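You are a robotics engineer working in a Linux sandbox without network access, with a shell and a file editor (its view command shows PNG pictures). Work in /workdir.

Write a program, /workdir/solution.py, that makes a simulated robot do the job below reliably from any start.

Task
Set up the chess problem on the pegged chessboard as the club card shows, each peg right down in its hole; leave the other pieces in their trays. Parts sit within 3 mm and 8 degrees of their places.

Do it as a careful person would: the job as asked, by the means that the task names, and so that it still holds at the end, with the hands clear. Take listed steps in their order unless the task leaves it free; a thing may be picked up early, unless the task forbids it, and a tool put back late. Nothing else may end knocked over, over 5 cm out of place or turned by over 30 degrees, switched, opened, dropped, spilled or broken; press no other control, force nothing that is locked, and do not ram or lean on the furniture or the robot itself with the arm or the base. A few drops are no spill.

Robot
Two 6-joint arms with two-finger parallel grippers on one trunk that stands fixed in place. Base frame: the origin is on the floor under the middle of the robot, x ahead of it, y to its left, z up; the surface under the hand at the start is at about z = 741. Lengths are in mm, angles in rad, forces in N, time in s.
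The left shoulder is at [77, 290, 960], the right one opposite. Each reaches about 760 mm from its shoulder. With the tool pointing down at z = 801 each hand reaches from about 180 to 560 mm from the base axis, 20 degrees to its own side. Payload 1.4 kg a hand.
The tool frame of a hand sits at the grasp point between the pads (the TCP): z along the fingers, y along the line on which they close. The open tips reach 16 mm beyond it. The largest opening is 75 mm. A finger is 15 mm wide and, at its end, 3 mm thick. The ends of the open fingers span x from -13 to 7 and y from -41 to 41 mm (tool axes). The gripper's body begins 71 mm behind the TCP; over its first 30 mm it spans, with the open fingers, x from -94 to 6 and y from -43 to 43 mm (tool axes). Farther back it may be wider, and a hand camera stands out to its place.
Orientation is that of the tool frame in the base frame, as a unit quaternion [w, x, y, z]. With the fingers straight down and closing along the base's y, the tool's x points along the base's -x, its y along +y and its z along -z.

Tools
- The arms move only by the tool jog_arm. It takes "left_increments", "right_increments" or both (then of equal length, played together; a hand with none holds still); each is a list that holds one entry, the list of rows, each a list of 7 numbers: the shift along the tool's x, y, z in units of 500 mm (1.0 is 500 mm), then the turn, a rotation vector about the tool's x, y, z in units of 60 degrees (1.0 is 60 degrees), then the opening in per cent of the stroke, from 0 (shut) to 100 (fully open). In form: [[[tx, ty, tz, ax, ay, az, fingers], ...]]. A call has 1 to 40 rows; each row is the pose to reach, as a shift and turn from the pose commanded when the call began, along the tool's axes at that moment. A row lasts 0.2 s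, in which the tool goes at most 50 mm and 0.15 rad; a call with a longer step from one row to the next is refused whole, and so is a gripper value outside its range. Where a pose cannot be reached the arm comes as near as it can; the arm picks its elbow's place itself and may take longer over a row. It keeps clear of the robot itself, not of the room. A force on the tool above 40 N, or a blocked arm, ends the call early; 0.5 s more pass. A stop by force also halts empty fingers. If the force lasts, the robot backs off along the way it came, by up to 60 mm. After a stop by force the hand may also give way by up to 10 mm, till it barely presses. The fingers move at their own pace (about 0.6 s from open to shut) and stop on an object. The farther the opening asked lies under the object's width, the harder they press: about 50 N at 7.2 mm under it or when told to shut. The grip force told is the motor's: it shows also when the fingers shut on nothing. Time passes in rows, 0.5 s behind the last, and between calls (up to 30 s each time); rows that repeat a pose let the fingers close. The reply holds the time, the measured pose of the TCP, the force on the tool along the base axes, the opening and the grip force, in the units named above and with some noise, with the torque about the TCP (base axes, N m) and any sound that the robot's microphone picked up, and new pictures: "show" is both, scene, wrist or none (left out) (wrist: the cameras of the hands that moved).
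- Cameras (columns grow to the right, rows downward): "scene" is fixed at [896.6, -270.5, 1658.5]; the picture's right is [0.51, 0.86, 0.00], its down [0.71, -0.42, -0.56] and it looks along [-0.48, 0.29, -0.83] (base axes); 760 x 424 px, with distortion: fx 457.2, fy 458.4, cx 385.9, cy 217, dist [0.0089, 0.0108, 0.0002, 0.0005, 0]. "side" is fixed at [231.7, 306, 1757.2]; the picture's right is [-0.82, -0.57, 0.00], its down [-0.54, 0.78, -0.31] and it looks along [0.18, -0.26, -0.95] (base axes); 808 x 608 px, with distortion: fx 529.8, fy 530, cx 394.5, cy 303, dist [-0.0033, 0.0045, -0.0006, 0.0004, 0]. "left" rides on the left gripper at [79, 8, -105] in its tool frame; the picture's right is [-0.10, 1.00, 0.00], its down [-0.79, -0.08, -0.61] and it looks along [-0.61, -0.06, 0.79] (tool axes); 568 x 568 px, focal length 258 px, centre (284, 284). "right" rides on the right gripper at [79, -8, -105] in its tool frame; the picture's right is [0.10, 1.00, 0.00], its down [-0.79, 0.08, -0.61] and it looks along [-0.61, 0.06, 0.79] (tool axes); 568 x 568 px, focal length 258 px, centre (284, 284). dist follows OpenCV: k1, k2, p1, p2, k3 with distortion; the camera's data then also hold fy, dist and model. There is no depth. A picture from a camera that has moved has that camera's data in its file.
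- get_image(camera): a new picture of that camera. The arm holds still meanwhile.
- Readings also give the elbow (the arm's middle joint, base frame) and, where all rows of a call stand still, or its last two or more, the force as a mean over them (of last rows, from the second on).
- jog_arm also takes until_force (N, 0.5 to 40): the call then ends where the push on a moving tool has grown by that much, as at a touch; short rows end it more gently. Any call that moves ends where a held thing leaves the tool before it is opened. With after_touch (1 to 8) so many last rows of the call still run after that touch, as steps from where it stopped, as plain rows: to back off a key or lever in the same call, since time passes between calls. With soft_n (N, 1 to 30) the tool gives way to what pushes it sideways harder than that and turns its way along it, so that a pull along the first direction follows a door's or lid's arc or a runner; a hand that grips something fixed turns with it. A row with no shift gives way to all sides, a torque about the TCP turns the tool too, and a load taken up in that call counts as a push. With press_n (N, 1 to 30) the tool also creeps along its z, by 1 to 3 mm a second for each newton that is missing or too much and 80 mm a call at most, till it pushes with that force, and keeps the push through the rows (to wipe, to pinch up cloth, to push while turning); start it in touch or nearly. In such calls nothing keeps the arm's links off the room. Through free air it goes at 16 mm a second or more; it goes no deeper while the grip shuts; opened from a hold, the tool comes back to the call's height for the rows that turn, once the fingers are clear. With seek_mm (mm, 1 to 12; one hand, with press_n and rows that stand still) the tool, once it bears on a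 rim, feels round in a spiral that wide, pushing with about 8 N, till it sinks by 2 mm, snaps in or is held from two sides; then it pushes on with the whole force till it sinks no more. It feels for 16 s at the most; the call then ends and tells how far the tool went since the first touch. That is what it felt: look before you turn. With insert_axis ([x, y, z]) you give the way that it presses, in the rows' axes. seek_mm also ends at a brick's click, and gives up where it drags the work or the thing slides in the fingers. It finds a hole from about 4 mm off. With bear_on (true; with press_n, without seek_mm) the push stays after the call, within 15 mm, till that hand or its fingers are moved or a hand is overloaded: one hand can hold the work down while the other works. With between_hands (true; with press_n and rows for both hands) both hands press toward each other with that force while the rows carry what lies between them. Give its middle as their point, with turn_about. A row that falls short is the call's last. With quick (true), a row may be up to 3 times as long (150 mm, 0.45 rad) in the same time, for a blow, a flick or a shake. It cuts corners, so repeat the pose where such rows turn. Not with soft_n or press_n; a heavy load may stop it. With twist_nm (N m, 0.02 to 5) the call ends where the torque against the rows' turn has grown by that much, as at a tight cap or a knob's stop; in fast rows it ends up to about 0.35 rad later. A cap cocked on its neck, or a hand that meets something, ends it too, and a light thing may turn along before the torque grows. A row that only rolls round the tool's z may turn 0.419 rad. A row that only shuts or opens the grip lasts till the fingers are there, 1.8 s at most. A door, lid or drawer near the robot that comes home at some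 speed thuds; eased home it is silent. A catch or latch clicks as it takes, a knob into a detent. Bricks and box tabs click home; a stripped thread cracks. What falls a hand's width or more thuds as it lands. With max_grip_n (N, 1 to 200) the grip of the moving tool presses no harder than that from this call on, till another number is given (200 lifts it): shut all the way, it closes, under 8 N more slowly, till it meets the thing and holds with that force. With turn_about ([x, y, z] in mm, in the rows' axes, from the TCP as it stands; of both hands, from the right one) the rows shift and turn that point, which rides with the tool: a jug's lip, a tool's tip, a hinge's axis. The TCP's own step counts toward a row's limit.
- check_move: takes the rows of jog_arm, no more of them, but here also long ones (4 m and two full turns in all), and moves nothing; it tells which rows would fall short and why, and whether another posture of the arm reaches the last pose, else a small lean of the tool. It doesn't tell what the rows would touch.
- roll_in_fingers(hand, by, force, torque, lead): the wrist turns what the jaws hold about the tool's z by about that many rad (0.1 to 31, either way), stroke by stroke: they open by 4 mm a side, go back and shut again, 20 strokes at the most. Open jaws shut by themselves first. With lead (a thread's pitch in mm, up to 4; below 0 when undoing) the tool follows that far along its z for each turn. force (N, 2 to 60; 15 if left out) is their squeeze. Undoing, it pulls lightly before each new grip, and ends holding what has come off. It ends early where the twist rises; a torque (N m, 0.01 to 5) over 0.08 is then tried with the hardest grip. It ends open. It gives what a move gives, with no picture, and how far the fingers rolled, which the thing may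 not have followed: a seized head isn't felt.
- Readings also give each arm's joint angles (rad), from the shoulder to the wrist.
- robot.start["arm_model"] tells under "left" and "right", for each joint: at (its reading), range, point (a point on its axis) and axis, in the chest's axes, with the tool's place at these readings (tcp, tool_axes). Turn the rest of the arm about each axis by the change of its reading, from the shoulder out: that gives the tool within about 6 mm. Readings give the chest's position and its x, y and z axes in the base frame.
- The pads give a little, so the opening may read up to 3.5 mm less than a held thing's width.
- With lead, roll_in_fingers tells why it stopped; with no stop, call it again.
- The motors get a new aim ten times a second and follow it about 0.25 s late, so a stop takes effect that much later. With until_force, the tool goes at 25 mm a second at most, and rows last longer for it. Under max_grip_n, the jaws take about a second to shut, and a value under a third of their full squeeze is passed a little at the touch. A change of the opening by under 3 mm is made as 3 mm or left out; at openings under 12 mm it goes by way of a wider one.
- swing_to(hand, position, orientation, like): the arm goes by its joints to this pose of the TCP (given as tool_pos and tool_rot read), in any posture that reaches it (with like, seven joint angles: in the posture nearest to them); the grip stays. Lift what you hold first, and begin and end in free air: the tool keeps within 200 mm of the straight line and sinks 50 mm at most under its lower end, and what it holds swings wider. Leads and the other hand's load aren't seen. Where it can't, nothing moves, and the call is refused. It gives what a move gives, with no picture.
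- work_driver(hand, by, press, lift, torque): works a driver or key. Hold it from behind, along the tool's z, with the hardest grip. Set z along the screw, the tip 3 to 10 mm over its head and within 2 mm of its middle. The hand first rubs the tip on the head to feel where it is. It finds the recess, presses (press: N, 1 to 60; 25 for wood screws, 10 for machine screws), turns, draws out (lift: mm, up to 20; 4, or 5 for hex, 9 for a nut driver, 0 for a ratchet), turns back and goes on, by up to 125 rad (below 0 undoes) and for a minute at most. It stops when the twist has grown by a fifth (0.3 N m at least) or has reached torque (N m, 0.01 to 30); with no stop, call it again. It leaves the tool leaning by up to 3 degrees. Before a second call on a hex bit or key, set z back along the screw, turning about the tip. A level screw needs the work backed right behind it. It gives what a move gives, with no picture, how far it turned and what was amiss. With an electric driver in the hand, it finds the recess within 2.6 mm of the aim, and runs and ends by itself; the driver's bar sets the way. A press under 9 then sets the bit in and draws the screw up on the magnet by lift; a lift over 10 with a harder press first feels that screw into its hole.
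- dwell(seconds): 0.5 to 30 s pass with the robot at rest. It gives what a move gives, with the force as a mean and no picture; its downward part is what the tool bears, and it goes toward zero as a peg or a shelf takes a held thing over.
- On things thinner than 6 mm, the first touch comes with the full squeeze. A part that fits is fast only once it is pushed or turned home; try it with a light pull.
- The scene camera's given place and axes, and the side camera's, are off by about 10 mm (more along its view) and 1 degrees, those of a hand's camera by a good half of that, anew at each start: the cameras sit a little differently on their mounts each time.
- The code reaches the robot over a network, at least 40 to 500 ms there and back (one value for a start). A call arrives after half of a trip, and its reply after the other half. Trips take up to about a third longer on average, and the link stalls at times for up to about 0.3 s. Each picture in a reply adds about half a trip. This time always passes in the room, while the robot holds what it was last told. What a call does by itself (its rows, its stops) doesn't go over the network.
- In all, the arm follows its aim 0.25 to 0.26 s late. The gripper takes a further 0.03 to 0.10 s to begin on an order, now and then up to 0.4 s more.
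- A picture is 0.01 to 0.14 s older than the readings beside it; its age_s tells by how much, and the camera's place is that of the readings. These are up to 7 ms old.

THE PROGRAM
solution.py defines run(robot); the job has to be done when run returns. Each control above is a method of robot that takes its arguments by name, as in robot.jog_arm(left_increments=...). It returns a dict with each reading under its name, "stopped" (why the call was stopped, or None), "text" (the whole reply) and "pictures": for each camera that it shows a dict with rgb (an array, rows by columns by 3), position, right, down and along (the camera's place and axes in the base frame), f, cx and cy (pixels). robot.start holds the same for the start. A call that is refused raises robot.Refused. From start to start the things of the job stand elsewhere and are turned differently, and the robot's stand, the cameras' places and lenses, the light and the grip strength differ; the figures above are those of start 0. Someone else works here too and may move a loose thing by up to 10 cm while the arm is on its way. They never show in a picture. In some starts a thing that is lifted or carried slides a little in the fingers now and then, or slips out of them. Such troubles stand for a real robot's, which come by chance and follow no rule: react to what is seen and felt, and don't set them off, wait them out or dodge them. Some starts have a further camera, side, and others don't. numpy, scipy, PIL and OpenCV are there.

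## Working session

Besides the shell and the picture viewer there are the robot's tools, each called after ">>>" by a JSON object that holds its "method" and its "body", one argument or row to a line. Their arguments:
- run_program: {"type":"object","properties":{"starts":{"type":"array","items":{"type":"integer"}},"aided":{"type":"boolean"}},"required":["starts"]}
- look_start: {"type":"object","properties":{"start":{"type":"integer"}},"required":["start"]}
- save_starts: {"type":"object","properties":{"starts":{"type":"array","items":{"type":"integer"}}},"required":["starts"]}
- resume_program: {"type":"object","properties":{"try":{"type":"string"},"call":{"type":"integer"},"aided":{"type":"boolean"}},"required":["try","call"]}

Start 0 reads:
time: 0.0
left_tool_pos: [310.8, 122.8, 965.6]
left_tool_rot: [0.002, 0.003, 1.0, -0.005]
left_contact_force: [-0.5, 0.2, 0.0]
left_moment: [-0.04, -0.02, 0.03]
left_grip_width: 74.9
left_finger_force: 0.1
left_joint angles: [0.538, 0.267, 0.0, 1.576, 1.288, 1.564, 0.532]
left_elbow: [136.9, 254.0, 1215.0]
right_tool_pos: [314.9, -110.2, 989.7]
right_tool_rot: [0.0, -0.002, 1.0, 0.003]
right_contact_force: [0.6, -0.8, -1.5]
right_moment: [-0.03, 0.03, 0.0]
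right_grip_width: 74.9
right_finger_force: 0.0
right_joint angles: [0.564, 0.314, 0.0, 1.421, 1.401, 1.566, 0.56]
right_elbow: [146.0, -245.9, 1210.9]
chest position: [-0.1, -0.1, 960.0]
chest axes: [[1.0, 0.0, 0.0], [0.0, 1.0, 0.0], [0.0, 0.0, 1.0]]
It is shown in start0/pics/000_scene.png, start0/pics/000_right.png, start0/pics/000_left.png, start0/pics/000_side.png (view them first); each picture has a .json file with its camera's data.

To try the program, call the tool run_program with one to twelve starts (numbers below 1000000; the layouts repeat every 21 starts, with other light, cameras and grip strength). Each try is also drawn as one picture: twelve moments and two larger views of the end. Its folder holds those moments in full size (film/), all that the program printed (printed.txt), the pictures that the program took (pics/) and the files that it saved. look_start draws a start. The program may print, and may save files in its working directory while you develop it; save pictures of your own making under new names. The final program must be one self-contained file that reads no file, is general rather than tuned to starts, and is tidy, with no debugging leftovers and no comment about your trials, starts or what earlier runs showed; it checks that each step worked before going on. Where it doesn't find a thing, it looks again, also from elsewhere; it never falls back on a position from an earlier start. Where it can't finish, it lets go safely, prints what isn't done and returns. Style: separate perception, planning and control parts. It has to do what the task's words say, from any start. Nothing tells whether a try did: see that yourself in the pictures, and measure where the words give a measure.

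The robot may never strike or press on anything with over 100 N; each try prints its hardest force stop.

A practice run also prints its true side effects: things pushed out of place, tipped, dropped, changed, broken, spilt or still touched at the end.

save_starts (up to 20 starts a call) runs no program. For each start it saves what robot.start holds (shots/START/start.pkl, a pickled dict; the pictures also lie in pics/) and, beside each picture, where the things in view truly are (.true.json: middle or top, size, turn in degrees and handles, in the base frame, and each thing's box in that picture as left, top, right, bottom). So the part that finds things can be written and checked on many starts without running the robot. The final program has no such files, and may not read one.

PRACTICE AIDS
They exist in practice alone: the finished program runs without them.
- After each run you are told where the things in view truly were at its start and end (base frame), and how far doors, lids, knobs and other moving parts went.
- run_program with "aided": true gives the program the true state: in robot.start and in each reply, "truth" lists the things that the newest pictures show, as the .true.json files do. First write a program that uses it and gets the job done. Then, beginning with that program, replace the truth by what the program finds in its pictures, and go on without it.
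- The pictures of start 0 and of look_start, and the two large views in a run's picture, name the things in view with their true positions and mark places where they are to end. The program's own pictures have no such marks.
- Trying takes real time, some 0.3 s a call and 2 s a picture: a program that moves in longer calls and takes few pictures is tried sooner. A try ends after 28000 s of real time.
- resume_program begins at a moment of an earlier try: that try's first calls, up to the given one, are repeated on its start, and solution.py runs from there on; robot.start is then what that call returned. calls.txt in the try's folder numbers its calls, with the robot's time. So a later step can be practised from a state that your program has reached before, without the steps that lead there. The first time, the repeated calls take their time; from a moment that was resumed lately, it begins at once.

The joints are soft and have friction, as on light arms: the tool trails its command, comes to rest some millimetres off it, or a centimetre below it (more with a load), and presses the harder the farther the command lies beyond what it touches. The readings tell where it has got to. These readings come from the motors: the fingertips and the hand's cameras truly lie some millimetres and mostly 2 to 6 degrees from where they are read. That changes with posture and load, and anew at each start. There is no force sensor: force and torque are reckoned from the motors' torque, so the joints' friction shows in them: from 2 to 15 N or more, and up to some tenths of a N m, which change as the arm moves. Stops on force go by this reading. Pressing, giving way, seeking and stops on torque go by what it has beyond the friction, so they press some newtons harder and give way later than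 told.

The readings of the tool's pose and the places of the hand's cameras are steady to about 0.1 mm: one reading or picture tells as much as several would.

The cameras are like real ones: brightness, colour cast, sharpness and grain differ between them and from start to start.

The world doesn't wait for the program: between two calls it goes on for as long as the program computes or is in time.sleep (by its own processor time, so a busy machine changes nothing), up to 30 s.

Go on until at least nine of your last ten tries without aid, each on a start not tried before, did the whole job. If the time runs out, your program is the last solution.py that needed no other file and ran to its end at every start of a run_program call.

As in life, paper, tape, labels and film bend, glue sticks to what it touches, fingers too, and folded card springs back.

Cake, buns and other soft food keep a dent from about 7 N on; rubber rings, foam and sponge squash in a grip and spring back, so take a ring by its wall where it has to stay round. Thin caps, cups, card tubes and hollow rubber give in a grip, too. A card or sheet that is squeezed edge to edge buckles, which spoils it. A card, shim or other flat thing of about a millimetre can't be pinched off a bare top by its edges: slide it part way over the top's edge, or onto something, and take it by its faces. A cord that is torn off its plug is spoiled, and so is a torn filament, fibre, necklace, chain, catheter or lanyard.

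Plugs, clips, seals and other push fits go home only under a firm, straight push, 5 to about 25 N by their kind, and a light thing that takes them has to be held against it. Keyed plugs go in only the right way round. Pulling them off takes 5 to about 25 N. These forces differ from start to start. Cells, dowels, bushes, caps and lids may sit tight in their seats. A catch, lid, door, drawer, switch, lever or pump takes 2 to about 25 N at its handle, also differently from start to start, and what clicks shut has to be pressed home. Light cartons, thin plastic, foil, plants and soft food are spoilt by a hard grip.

```bash
cd /workdir && ls -laR . | head -50 && cat start0/pics/*.json; nproc; free -g; python3 -c "import cv2, scipy, numpy; print(cv2.__version__, scipy.__version__, numpy.__version__)"; pip list 2>/dev/null
```

```text
.:
total 16
drwxr-xr-x  4 agent agent 4096 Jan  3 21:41 .
drwxr-xr-x 22 root  root  4096 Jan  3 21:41 ..
drwxr-xr-x  2 agent agent 4096 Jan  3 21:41 pics
drwxr-xr-x  3 agent agent 4096 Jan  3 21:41 start0

./pics:
total 8
drwxr-xr-x 2 agent agent 4096 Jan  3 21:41 .
drwxr-xr-x 4 agent agent 4096 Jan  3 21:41 ..

./start0:
total 12
drwxr-xr-x 3 agent agent 4096 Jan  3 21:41 .
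drwxr-xr-x 4 agent agent 4096 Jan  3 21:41 ..
drwxr-xr-x 2 agent agent 4096 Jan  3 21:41 pics

./start0/pics:
total 1900
drwxr-xr-x 2 agent agent   4096 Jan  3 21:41 .
drwxr-xr-x 3 agent agent   4096 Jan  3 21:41 ..
-rw-r--r-- 1 agent agent    196 Jan  1  1970 000_left.json
-rw-r--r-- 1 agent agent 382521 Jan  1  1970 000_left.png
-rw-r--r-- 1 agent agent    195 Jan  1  1970 000_right.json
-rw-r--r-- 1 agent agent 399356 Jan  1  1970 000_right.png
-rw-r--r-- 1 agent agent    271 Jan  1  1970 000_scene.json
-rw-r--r-- 1 agent agent 472293 Jan  1  1970 000_scene.png
-rw-r--r-- 1 agent agent    275 Jan  1  1970 000_side.json
-rw-r--r-- 1 agent agent 655655 Jan  1  1970 000_side.png
{"position": [231.0, 130.3, 1071.5], "right": [0.1022, 0.9947, -0.0101], "down": [0.7845, -0.0744, 0.6156], "along": [0.6116, -0.0708, -0.788], "f": 257.8, "cx": 284.0, "cy": 284.0, "age_s": 0.11}{"position": [236.0, -119.2, 1094.4], "right": [-0.1016, 0.9948, 0.0074], "down": [0.7868, 0.0758, 0.6126], "along": [0.6088, 0.068, -0.7904], "f": 257.8, "cx": 284.0, "cy": 284.0, "age_s": 0.13}{"position": [896.6, -270.5, 1658.5], "right": [0.5121, 0.8589, 0.0], "down": [0.71, -0.4233, -0.5628], "along": [-0.4834, 0.2882, -0.8266], "f": 457.2, "cx": 385.9, "cy": 217.0, "fy": 458.4, "dist": [0.0089, 0.0108, 0.0002, 0.0005, 0], "model": "radial", "age_s": 0.125}{"position": [231.7, 306.0, 1757.2], "right": [-0.8232, -0.5677, 0.0], "down": [-0.5394, 0.7821, -0.312], "along": [0.1771, -0.2568, -0.9501], "f": 529.8, "cx": 394.5, "cy": 303.0, "fy": 530.0, "dist": [-0.0033, 0.0045, -0.0006, 0.0004, 0], "model": "radial", "age_s": 0.132}2
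               total        used        free      shared  buff/cache   available
Mem:               3           0           3           0           0           3
Swap:              0           0           0
4.12.0 1.16.1 2.3.5
```

View /workdir/start0/pics/000_scene.png

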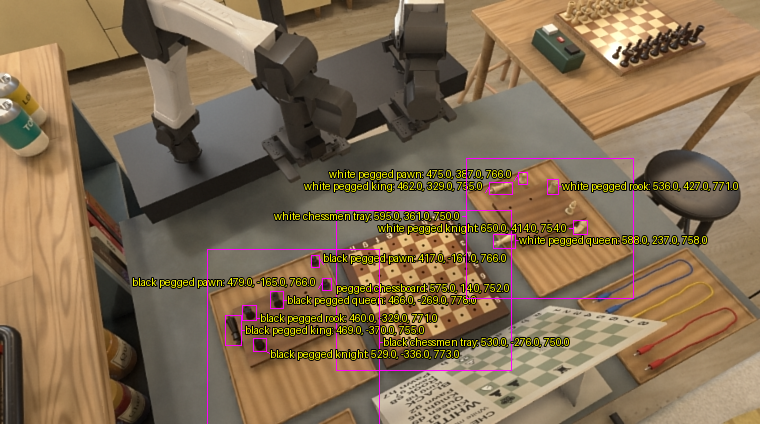

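View /workdir/start0/pics/000_right.png

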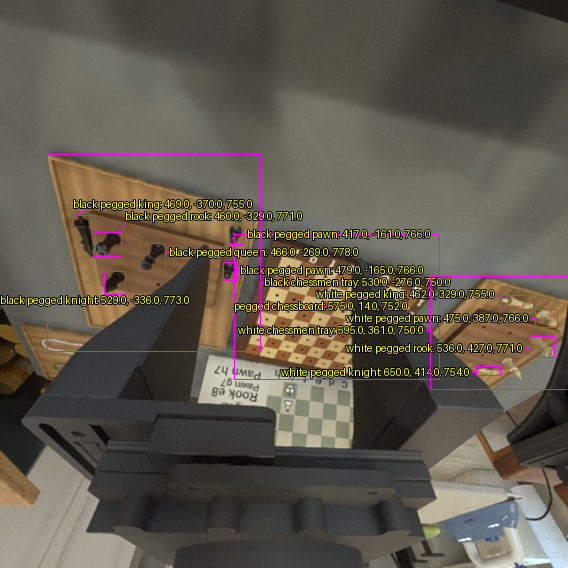

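View /workdir/start0/pics/000_left.png

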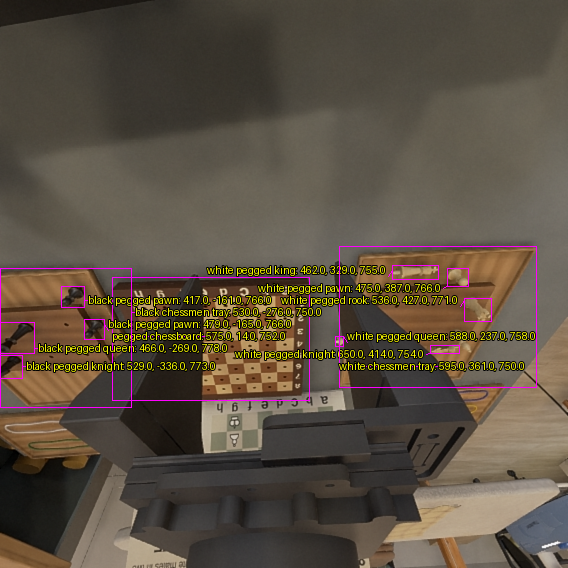

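View /workdir/start0/pics/000_side.png

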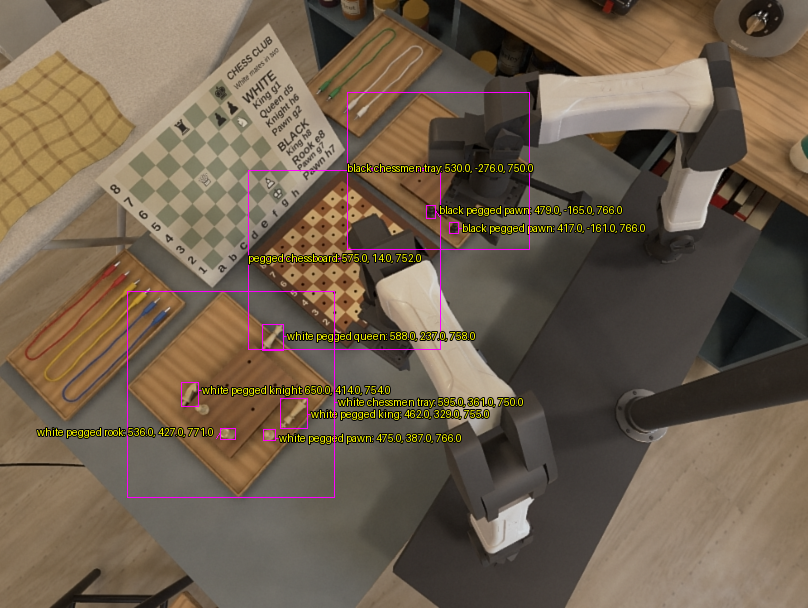

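>>> {"method": "save_starts", "body": {
  "starts": [0,1,2,3,4,5,6,7,8,9,10,11,12,13,14,15,16,17,18,19]
}}

```text
shots/0: start.pkl, pics/000_scene.true.json, pics/000_right.true.json, pics/000_left.true.json, pics/000_side.true.json
shots/1: start.pkl, pics/000_scene.true.json, pics/000_right.true.json, pics/000_left.true.json, pics/000_side.true.json
shots/2: start.pkl, pics/000_scene.true.json, pics/000_right.true.json, pics/000_left.true.json, pics/000_side.true.json
shots/3: start.pkl, pics/000_scene.true.json, pics/000_right.true.json, pics/000_left.true.json, pics/000_side.true.json
shots/4: start.pkl, pics/000_scene.true.json, pics/000_right.true.json, pics/000_left.true.json, pics/000_side.true.json
shots/5: start.pkl, pics/000_scene.true.json, pics/000_right.true.json, pics/000_left.true.json, pics/000_side.true.json
shots/6: start.pkl, pics/000_scene.true.json, pics/000_right.true.json, pics/000_left.true.json, pics/000_side.true.json
shots/7: start.pkl, pics/000_scene.true.json, pics/000_right.true.json, pics/000_left.true.json, pics/000_side.true.json
shots/8: start.pkl, pics/000_scene.true.json, pics/000_right.true.json, pics/000_left.true.json, pics/000_side.true.json
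shots/9: start.pkl, pics/000_scene.true.json, pics/000_right.true.json, pics/000_left.true.json, pics/000_side.true.json
shots/10: start.pkl, pics/000_scene.true.json, pics/000_right.true.json, pics/000_left.true.json, pics/000_side.true.json
shots/11: start.pkl, pics/000_scene.true.json, pics/000_right.true.json, pics/000_left.true.json, pics/000_side.true.json
shots/12: start.pkl, pics/000_scene.true.json, pics/000_right.true.json, pics/000_left.true.json, pics/000_side.true.json
shots/13: start.pkl, pics/000_scene.true.json, pics/000_right.true.json, pics/000_left.true.json, pics/000_side.true.json
shots/14: start.pkl, pics/000_scene.true.json, pics/000_right.true.json, pics/000_left.true.json, pics/000_side.true.json
shots/15: start.pkl, pics/000_scene.true.json, pics/000_right.true.json, pics/000_left.true.json, pics/000_side.true.json
shots/16: start.pkl, pics/000_scene.true.json, pics/000_right.true.json, pics/000_left.true.json, pics/000_side.true.json
shots/17: start.pkl, pics/000_scene.true.json, pics/000_right.true.json, pics/000_left.true.json, pics/000_side.true.json
shots/18: start.pkl, pics/000_scene.true.json, pics/000_right.true.json, pics/000_left.true.json, pics/000_side.true.json
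shots/19: start.pkl, pics/000_scene.true.json, pics/000_right.true.json, pics/000_left.true.json, pics/000_side.true.json
```

```bash
cd /workdir && ls shots/0 shots/0/pics; python3 -c "
import json
d=json.load(open('shots/0/pics/000_scene.true.json'))
print(type(d))
for x in (d if isinstance(d,list) else d.items()): print(x)
import pickle
s=pickle.load(open('shots/0/start.pkl','rb'))
for k,v in s.items():
    if k!='pictures': print(k,':',v)
for k,v in s['pictures'].items(): print(k,{a:(b if a!='rgb' else b.shape) for a,b in v.items()})
"
```

```text
shots/0:
pics
start.pkl

shots/0/pics:
000_left.json
000_left.png
000_left.true.json
000_right.json
000_right.png
000_right.true.json
000_scene.json
000_scene.png
000_scene.true.json
000_side.json
000_side.png
000_side.true.json
<class 'dict'>
('time_s', 0.0)
('things', [{'name': 'pegged chessboard', 'centre': [575.0, 14.0, 752.0], 'size': [280.0, 280.0, 22.0], 'yaw': -97.0, 'tilt': 0, 'foot_top_z': [741.0, 763.0], 'box': [336, 210, 511, 370]}, {'name': 'white pegged king', 'centre': [462.0, 329.0, 755.0], 'size': [19.0, 19.0, 69.0], 'yaw': 175.0, 'tilt': 93, 'foot_top_z': [742.0, 767.0], 'box': [489, 182, 512, 194]}, {'name': 'white pegged pawn', 'centre': [475.0, 387.0, 766.0], 'size': [19.0, 19.0, 39.0], 'yaw': 138.0, 'tilt': 0, 'foot_top_z': [746.0, 785.0], 'box': [518, 172, 527, 184]}, {'name': 'white pegged knight', 'centre': [650.0, 414.0, 754.0], 'size': [19.0, 19.0, 49.0], 'yaw': 12.0, 'tilt': 97, 'foot_top_z': [740.0, 768.0], 'box': [573, 220, 587, 234]}, {'name': 'white pegged queen', 'centre': [588.0, 237.0, 758.0], 'size': [19.0, 19.0, 60.0], 'yaw': 168.0, 'tilt': 85, 'foot_top_z': [742.0, 773.0], 'box': [493, 234, 515, 248]}, {'name': 'black pegged pawn', 'centre': [417.0, -161.0, 766.0], 'size': [19.0, 19.0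, 39.0], 'yaw': -15.0, 'tilt': 0, 'foot_top_z': [746.0, 785.0], 'box': [311, 255, 319, 267]}, {'name': 'black pegged rook', 'centre': [460.0, -329.0, 771.0], 'size': [19.0, 19.0, 46.0], 'yaw': -96.0, 'tilt': 0, 'foot_top_z': [748.0, 794.0], 'box': [242, 305, 256, 320]}, {'name': 'black pegged king', 'centre': [469.0, -370.0, 755.0], 'size': [19.0, 19.0, 69.0], 'yaw': 86.0, 'tilt': 93, 'foot_top_z': [742.0, 767.0], 'box': [225, 315, 241, 345]}, {'name': 'black pegged pawn', 'centre': [479.0, -165.0, 766.0], 'size': [19.0, 19.0, 39.0], 'yaw': 38.0, 'tilt': 0, 'foot_top_z': [746.0, 785.0], 'box': [322, 278, 331, 290]}, {'name': 'black pegged queen', 'centre': [466.0, -269.0, 778.0], 'size': [19.0, 19.0, 60.0], 'yaw': -96.0, 'tilt': 0, 'foot_top_z': [748.0, 808.0], 'box': [270, 291, 283, 308]}, {'name': 'black chessmen tray', 'centre': [530.0, -276.0, 750.0], 'size': [260.0, 310.0, 17.0], 'yaw': -96.0, 'tilt': 0, 'foot_top_z': [741.0, 758.0], 'box': [207, 249, 379, 436]}, {'name': 'black pegged knight', 'centre': [529.0, -336.0, 773.0], 'size': [19.0, 19.0, 49.0], 'yaw': -96.0, 'tilt': 0, 'foot_top_z': [748.0, 797.0], 'box': [253, 338, 266, 351]}, {'name': 'white chessmen tray', 'centre': [595.0, 361.0, 750.0], 'size': [260.0, 310.0, 17.0], 'yaw': -96.0, 'tilt': 0, 'foot_top_z': [741.0, 758.0], 'box': [466, 158, 633, 298]}, {'name': 'white pegged rook', 'centre': [536.0, 427.0, 771.0], 'size': [19.0, 19.0, 46.0], 'yaw': -96.0, 'tilt': 0, 'foot_top_z': [748.0, 794.0], 'box': [547, 179, 558, 194]}])
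stopped : None
text : time: 0.0
left_tool_pos: [310.8, 122.8, 965.6]
left_tool_rot: [0.002, 0.003, 1.0, -0.005]
left_contact_force: [-0.5, 0.2, 0.0]
left_moment: [-0.04, -0.02, 0.03]
left_grip_width: 74.9
left_finger_force: 0.1
left_joint angles: [0.538, 0.267, 0.0, 1.576, 1.288, 1.564, 0.532]
left_elbow: [136.9, 254.0, 1215.0]
right_tool_pos: [314.9, -110.2, 989.7]
right_tool_rot: [0.0, -0.002, 1.0, 0.003]
right_contact_force: [0.6, -0.8, -1.5]
right_moment: [-0.03, 0.03, 0.0]
right_grip_width: 74.9
right_finger_force: 0.0
right_joint angles: [0.564, 0.314, 0.0, 1.421, 1.401, 1.566, 0.56]
right_elbow: [146.0, -245.9, 1210.9]
chest position: [-0.1, -0.1, 960.0]
chest axes: [[1.0, 0.0, 0.0], [0.0, 1.0, 0.0], [0.0, 0.0, 1.0]]
time : 0.0
left_tool_pos : [310.8, 122.8, 965.6]
left_tool_rot : [0.002, 0.003, 1.0, -0.005]
left_contact_force : [-0.5, 0.2, 0.0]
left_moment : [-0.04, -0.02, 0.03]
left_grip_width : 74.9
left_finger_force : 0.1
left_joint angles : [0.538, 0.267, 0.0, 1.576, 1.288, 1.564, 0.532]
left_elbow : [136.9, 254.0, 1215.0]
right_tool_pos : [314.9, -110.2, 989.7]
right_tool_rot : [0.0, -0.002, 1.0, 0.003]
right_contact_force : [0.6, -0.8, -1.5]
right_moment : [-0.03, 0.03, 0.0]
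right_grip_width : 74.9
right_finger_force : 0.0
right_joint angles : [0.564, 0.314, 0.0, 1.421, 1.401, 1.566, 0.56]
right_elbow : [146.0, -245.9, 1210.9]
chest position : [-0.1, -0.1, 960.0]
chest axes : [[1.0, 0.0, 0.0], [0.0, 1.0, 0.0], [0.0, 0.0, 1.0]]
arm_model : {'left': {'at': [0.53791, 0.26773, 0.0, 1.57621, 1.28858, 1.56364, 0.53285], 'range': [[-2.58309, 3.01942], [-1.53589, 2.05949], [0.0, 0.0], [0.03491, 3.05433], [-1.53589, 1.53589], [0.03491, 3.10669], [-2.05949, 2.05949]], 'point': [[60.0, 300.0, -40.9], [77.2, 289.7, 0.0], [77.2, 289.7, 0.0], [137.2, 253.9, 254.6], [353.7, 124.8, 246.3], [388.2, 104.2, 172.6], [354.4, 124.1, 137.0]], 'axis': [[0.0, 0.0, -1.0], [0.5124, 0.8588, 0.0], [0.0, 0.0, 0.0], [0.5124, 0.8588, 0.0], [0.5124, 0.8588, 0.0], [0.8587, -0.5123, 0.009], [-0.0041, 0.0108, 0.9999]], 'slides': [False, False, False, False, False, False, False], 'tcp': [310.9, 122.9, 5.8], 'tool_axes': [[-1.0, 0.005, -0.0041], [0.0051, 0.9999, -0.0107], [0.0041, -0.0108, -0.9999]]}, 'right': {'at': [0.56339, 0.31416, 0.0, 1.42122, 1.40237, 1.56486, 0.55955], 'range': [[-2.58309, 3.01942], [-1.53589, 2.05949], [0.0, 0.0], [0.03491, 3.05433], [-1.53589, 1.53589], [0.03491, 3.10669], [-2.05949, 2.05949]], 'point': [[60.0, -300.0, -40.9], [76.9, -289.3, 0.0], [76.9, -289.3, 0.0], [145.9, -245.7, 251.1], [358.5, -111.4, 270.1], [392.2, -90.2, 196.3], [358.8, -111.0, 160.8]], 'axis': [[0.0, 0.0, 1.0], [-0.534, 0.8455, 0.0], [0.0, 0.0, 0.0], [-0.534, 0.8455, 0.0], [-0.534, 0.8455, 0.0], [-0.8455, -0.534, -0.0039], [0.0002, 0.0071, -1.0]], 'slides': [False, False, False, False, False, False, False], 'tcp': [314.8, -110.3, 29.8], 'tool_axes': [[-1.0, -0.0039, -0.0002], [-0.0039, 1.0, 0.0071], [0.0002, 0.0071, -1.0]]}}
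scene {'position': array([ 896.6, -270.5, 1658.5]), 'right': array([0.5121, 0.8589, 0.    ]), 'down': array([ 0.71  , -0.4233, -0.5628]), 'along': array([-0.4834,  0.2882, -0.8266]), 'f': 457.2, 'cx': 385.9, 'cy': 217.0, 'fy': 458.4, 'dist': array([0.0089, 0.0108, 0.0002, 0.0005, 0.    ]), 'model': 'radial', 'age_s': 0.125, 'rgb': (424, 760, 3)}
right {'position': array([ 236. , -119.2, 1094.4]), 'right': array([-0.1016,  0.9948,  0.0074]), 'down': array([0.7868, 0.0758, 0.6126]), 'along': array([ 0.6088,  0.068 , -0.7904]), 'f': 257.8, 'cx': 284.0, 'cy': 284.0, 'age_s': 0.13, 'rgb': (568, 568, 3)}
left {'position': array([ 231. ,  130.3, 1071.5]), 'right': array([ 0.1022,  0.9947, -0.0101]), 'down': array([ 0.7845, -0.0744,  0.6156]), 'along': array([ 0.6116, -0.0708, -0.788 ]), 'f': 257.8, 'cx': 284.0, 'cy': 284.0, 'age_s': 0.11, 'rgb': (568, 568, 3)}
side {'position': array([ 231.7,  306. , 1757.2]), 'right': array([-0.8232, -0.5677,  0.    ]), 'down': array([-0.5394,  0.7821, -0.312 ]), 'along': array([ 0.1771, -0.2568, -0.9501]), 'f': 529.8, 'cx': 394.5, 'cy': 303.0, 'fy': 530.0, 'dist': array([-0.0033,  0.0045, -0.0006,  0.0004,  0.    ]), 'model': 'radial', 'age_s': 0.132, 'rgb': (608, 808, 3)}
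```

>>> {"method": "save_starts", "body": {
  "starts": [20,21,22,23,24,25,26,27,28,29,30,31,32,33,34,35,36,37,38,39]
}}

```text
shots/20: start.pkl, pics/000_scene.true.json, pics/000_right.true.json, pics/000_left.true.json, pics/000_side.true.json
shots/21: start.pkl, pics/000_scene.true.json, pics/000_right.true.json, pics/000_left.true.json, pics/000_side.true.json
shots/22: start.pkl, pics/000_scene.true.json, pics/000_right.true.json, pics/000_left.true.json, pics/000_side.true.json
shots/23: start.pkl, pics/000_scene.true.json, pics/000_right.true.json, pics/000_left.true.json, pics/000_side.true.json
shots/24: start.pkl, pics/000_scene.true.json, pics/000_right.true.json, pics/000_left.true.json, pics/000_side.true.json
shots/25: start.pkl, pics/000_scene.true.json, pics/000_right.true.json, pics/000_left.true.json, pics/000_side.true.json
shots/26: start.pkl, pics/000_scene.true.json, pics/000_right.true.json, pics/000_left.true.json, pics/000_side.true.json
shots/27: start.pkl, pics/000_scene.true.json, pics/000_right.true.json, pics/000_left.true.json, pics/000_side.true.json
shots/28: start.pkl, pics/000_scene.true.json, pics/000_right.true.json, pics/000_left.true.json, pics/000_side.true.json
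shots/29: start.pkl, pics/000_scene.true.json, pics/000_right.true.json, pics/000_left.true.json, pics/000_side.true.json
shots/30: start.pkl, pics/000_scene.true.json, pics/000_right.true.json, pics/000_left.true.json, pics/000_side.true.json
shots/31: start.pkl, pics/000_scene.true.json, pics/000_right.true.json, pics/000_left.true.json, pics/000_side.true.json
shots/32: start.pkl, pics/000_scene.true.json, pics/000_right.true.json, pics/000_left.true.json, pics/000_side.true.json
shots/33: start.pkl, pics/000_scene.true.json, pics/000_right.true.json, pics/000_left.true.json, pics/000_side.true.json
shots/34: start.pkl, pics/000_scene.true.json, pics/000_right.true.json, pics/000_left.true.json, pics/000_side.true.json
shots/35: start.pkl, pics/000_scene.true.json, pics/000_right.true.json, pics/000_left.true.json, pics/000_side.true.json
shots/36: start.pkl, pics/000_scene.true.json, pics/000_right.true.json, pics/000_left.true.json, pics/000_side.true.json
shots/37: start.pkl, pics/000_scene.true.json, pics/000_right.true.json, pics/000_left.true.json, pics/000_side.true.json
shots/38: start.pkl, pics/000_scene.true.json, pics/000_right.true.json, pics/000_left.true.json, pics/000_side.true.json
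shots/39: start.pkl, pics/000_scene.true.json, pics/000_right.true.json, pics/000_left.true.json, pics/000_side.true.json
```

```bash
cd /workdir && mkdir -p dev v && cat > dev/common.py <<'E'
import json,pickle,glob,numpy as np,cv2
def load(s): return pickle.load(open(f'/workdir/shots/{s}/start.pkl','rb'))
def truth(s):
    out={}
    for f in glob.glob(f'/workdir/shots/{s}/pics/*.true.json'):
        for t in json.load(open(f))['things']:
            out[(t['name'],tuple(t.get('centre',t.get('top'))))]=t
    return sorted(out.values(),key=lambda t:t['name'])
def save(name,rgb): cv2.imwrite('/workdir/v/'+name,np.ascontiguousarray(rgb[...,::-1]) if rgb.ndim==3 else rgb)
def grid(ims,n,size=None):
    if size is None: size=(max(i.shape[1] for i in ims),max(i.shape[0] for i in ims))
    ims=[cv2.resize(i,size) for i in ims]
    while len(ims)%n: ims.append(np.zeros_like(ims[0]))
    return np.vstack([np.hstack(ims[i:i+n]) for i in range(0,len(ims),n)])
E
cd dev; python3 -c "
from common import *
for s in list(range(8))+[21,22]:
    st=load(s)
    print('---',s,st['chest position'],st['left_tool_pos'],st['right_tool_pos'],list(st['pictures']),st['pictures']['scene']['position'],st['pictures']['scene']['rgb'].shape,st['pictures']['left']['f'])
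    for t in truth(s): print('  ',t['name'],t['centre'],t['size'],t['yaw'],t['tilt'],t['foot_top_z'],{k:v for k,v in t.items() if k not in ('name','centre','size','yaw','tilt','foot_top_z','box')})
save('scenes.png',grid([load(s)['pictures']['scene']['rgb'] for s in range(8)],2))
save('sides.png',grid([load(s)['pictures']['side']['rgb'] for s in range(1,7)],2))
"
```

```text
--- 0 [-0.1, -0.1, 960.0] [310.8, 122.8, 965.6] [314.9, -110.2, 989.7] ['scene', 'right', 'left', 'side'] [ 896.6 -270.5 1658.5] (424, 760, 3) 257.8
   black chessmen tray [530.0, -276.0, 750.0] [260.0, 310.0, 17.0] -96.0 0 [741.0, 758.0] {}
   black pegged king [469.0, -370.0, 755.0] [19.0, 19.0, 69.0] 86.0 93 [742.0, 767.0] {}
   black pegged knight [529.0, -336.0, 773.0] [19.0, 19.0, 49.0] -96.0 0 [748.0, 797.0] {}
   black pegged pawn [417.0, -161.0, 766.0] [19.0, 19.0, 39.0] -15.0 0 [746.0, 785.0] {}
   black pegged pawn [479.0, -165.0, 766.0] [19.0, 19.0, 39.0] 38.0 0 [746.0, 785.0] {}
   black pegged queen [466.0, -269.0, 778.0] [19.0, 19.0, 60.0] -96.0 0 [748.0, 808.0] {}
   black pegged rook [460.0, -329.0, 771.0] [19.0, 19.0, 46.0] -96.0 0 [748.0, 794.0] {}
   pegged chessboard [575.0, 14.0, 752.0] [280.0, 280.0, 22.0] -97.0 0 [741.0, 763.0] {}
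   white chessmen tray [595.0, 361.0, 750.0] [260.0, 310.0, 17.0] -96.0 0 [741.0, 758.0] {}
   white pegged king [462.0, 329.0, 755.0] [19.0, 19.0, 69.0] 175.0 93 [742.0, 767.0] {}
   white pegged knight [650.0, 414.0, 754.0] [19.0, 19.0, 49.0] 12.0 97 [740.0, 768.0] {}
   white pegged pawn [475.0, 387.0, 766.0] [19.0, 19.0, 39.0] 138.0 0 [746.0, 785.0] {}
   white pegged queen [588.0, 237.0, 758.0] [19.0, 19.0, 60.0] 168.0 85 [742.0, 773.0] {}
   white pegged rook [536.0, 427.0, 771.0] [19.0, 19.0, 46.0] -96.0 0 [748.0, 794.0] {}
--- 1 [0.0, 0.2, 960.0] [340.9, 198.3, 973.2] [302.3, -140.8, 1010.5] ['scene', 'right', 'left', 'side'] [1076.6 -267.1 1568.2] (424, 760, 3) 257.8
   black chessmen tray [554.0, -295.0, 758.0] [260.0, 310.0, 17.0] -87.0 0 [750.0, 767.0] {}
   black pegged king [649.0, -324.0, 763.0] [19.0, 19.0, 69.0] 79.0 93 [751.0, 776.0] {}
   black pegged knight [562.0, -355.0, 781.0] [19.0, 19.0, 49.0] -87.0 0 [757.0, 806.0] {}
   black pegged pawn [479.0, -411.0, 774.0] [19.0, 19.0, 39.0] 172.0 0 [755.0, 794.0] {}
   black pegged pawn [505.0, -193.0, 774.0] [19.0, 19.0, 39.0] -107.0 0 [755.0, 794.0] {}
   black pegged queen [489.0, -298.0, 787.0] [19.0, 19.0, 60.0] -87.0 0 [757.0, 817.0] {}
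   black pegged rook [492.0, -358.0, 780.0] [19.0, 19.0, 46.0] -87.0 0 [757.0, 803.0] {}
   pegged chessboard [560.0, 30.0, 761.0] [280.0, 280.0, 22.0] -90.0 0 [750.0, 772.0] {}
   white chessmen tray [525.0, 345.0, 758.0] [260.0, 310.0, 17.0] -87.0 0 [750.0, 767.0] {}
   white pegged bishop [527.0, 405.0, 783.0] [19.0, 19.0, 53.0] -87.0 0 [757.0, 810.0] {}
   white pegged king [387.0, 292.0, 766.0] [19.0, 19.0, 69.0] 85.0 86 [751.0, 781.0] {}
   white pegged knight [588.0, 371.0, 762.0] [19.0, 19.0, 49.0] 5.0 97 [749.0, 776.0] {}
   white pegged pawn [402.0, 398.0, 774.0] [19.0, 19.0, 39.0] 75.0 0 [755.0, 794.0] {}
   white pegged queen [479.0, 219.0, 766.0] [19.0, 19.0, 60.0] -163.0 97 [751.0, 781.0] {}
   white pegged rook [457.0, 401.0, 780.0] [19.0, 19.0, 46.0] -87.0 0 [757.0, 803.0] {}
--- 2 [-0.1, 0.1, 960.1] [183.0, 528.3, 973.0] [307.5, -372.9, 968.8] ['scene', 'right', 'left', 'side'] [ 188.2 -345.2 1744.1] (424, 760, 3) 257.8
   black chessmen tray [561.0, -120.0, 758.0] [260.0, 310.0, 17.0] -85.0 0 [750.0, 767.0] {}
   black pegged king [542.0, -225.0, 763.0] [19.0, 19.0, 69.0] -96.0 93 [751.0, 776.0] {}
   black pegged knight [572.0, -179.0, 781.0] [19.0, 19.0, 49.0] -85.0 0 [757.0, 806.0] {}
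   black pegged pawn [440.0, -62.0, 774.0] [19.0, 19.0, 39.0] -83.0 0 [755.0, 794.0] {}
   black pegged pawn [607.0, -73.0, 774.0] [19.0, 19.0, 39.0] -28.0 0 [755.0, 794.0] {}
   black pegged queen [496.0, -126.0, 787.0] [19.0, 19.0, 60.0] -85.0 0 [757.0, 817.0] {}
   black pegged rook [434.0, -13.0, 766.0] [19.0, 19.0, 46.0] -126.0 79 [751.0, 781.0] {}
   pegged chessboard [521.0, 187.0, 761.0] [280.0, 280.0, 22.0] -84.0 0 [750.0, 772.0] {}Traceback (most recent call last):
  File "<string>", line 6, in <module>
    for t in truth(s): print('  ',t['name'],t['centre'],t['size'],t['yaw'],t['tilt'],t['foot_top_z'],{k:v for k,v in t.items() if k not in ('name','centre','size','yaw','tilt','foot_top_z','box')})
                                                        ~^^^^^^^^
KeyError: 'size'
```

View /workdir/v/scenes.png

```text
The path /workdir/v/scenes.png does not exist. Please provide a valid path.
```

View /workdir/v/sides.png

```text
The path /workdir/v/sides.png does not exist. Please provide a valid path.
```

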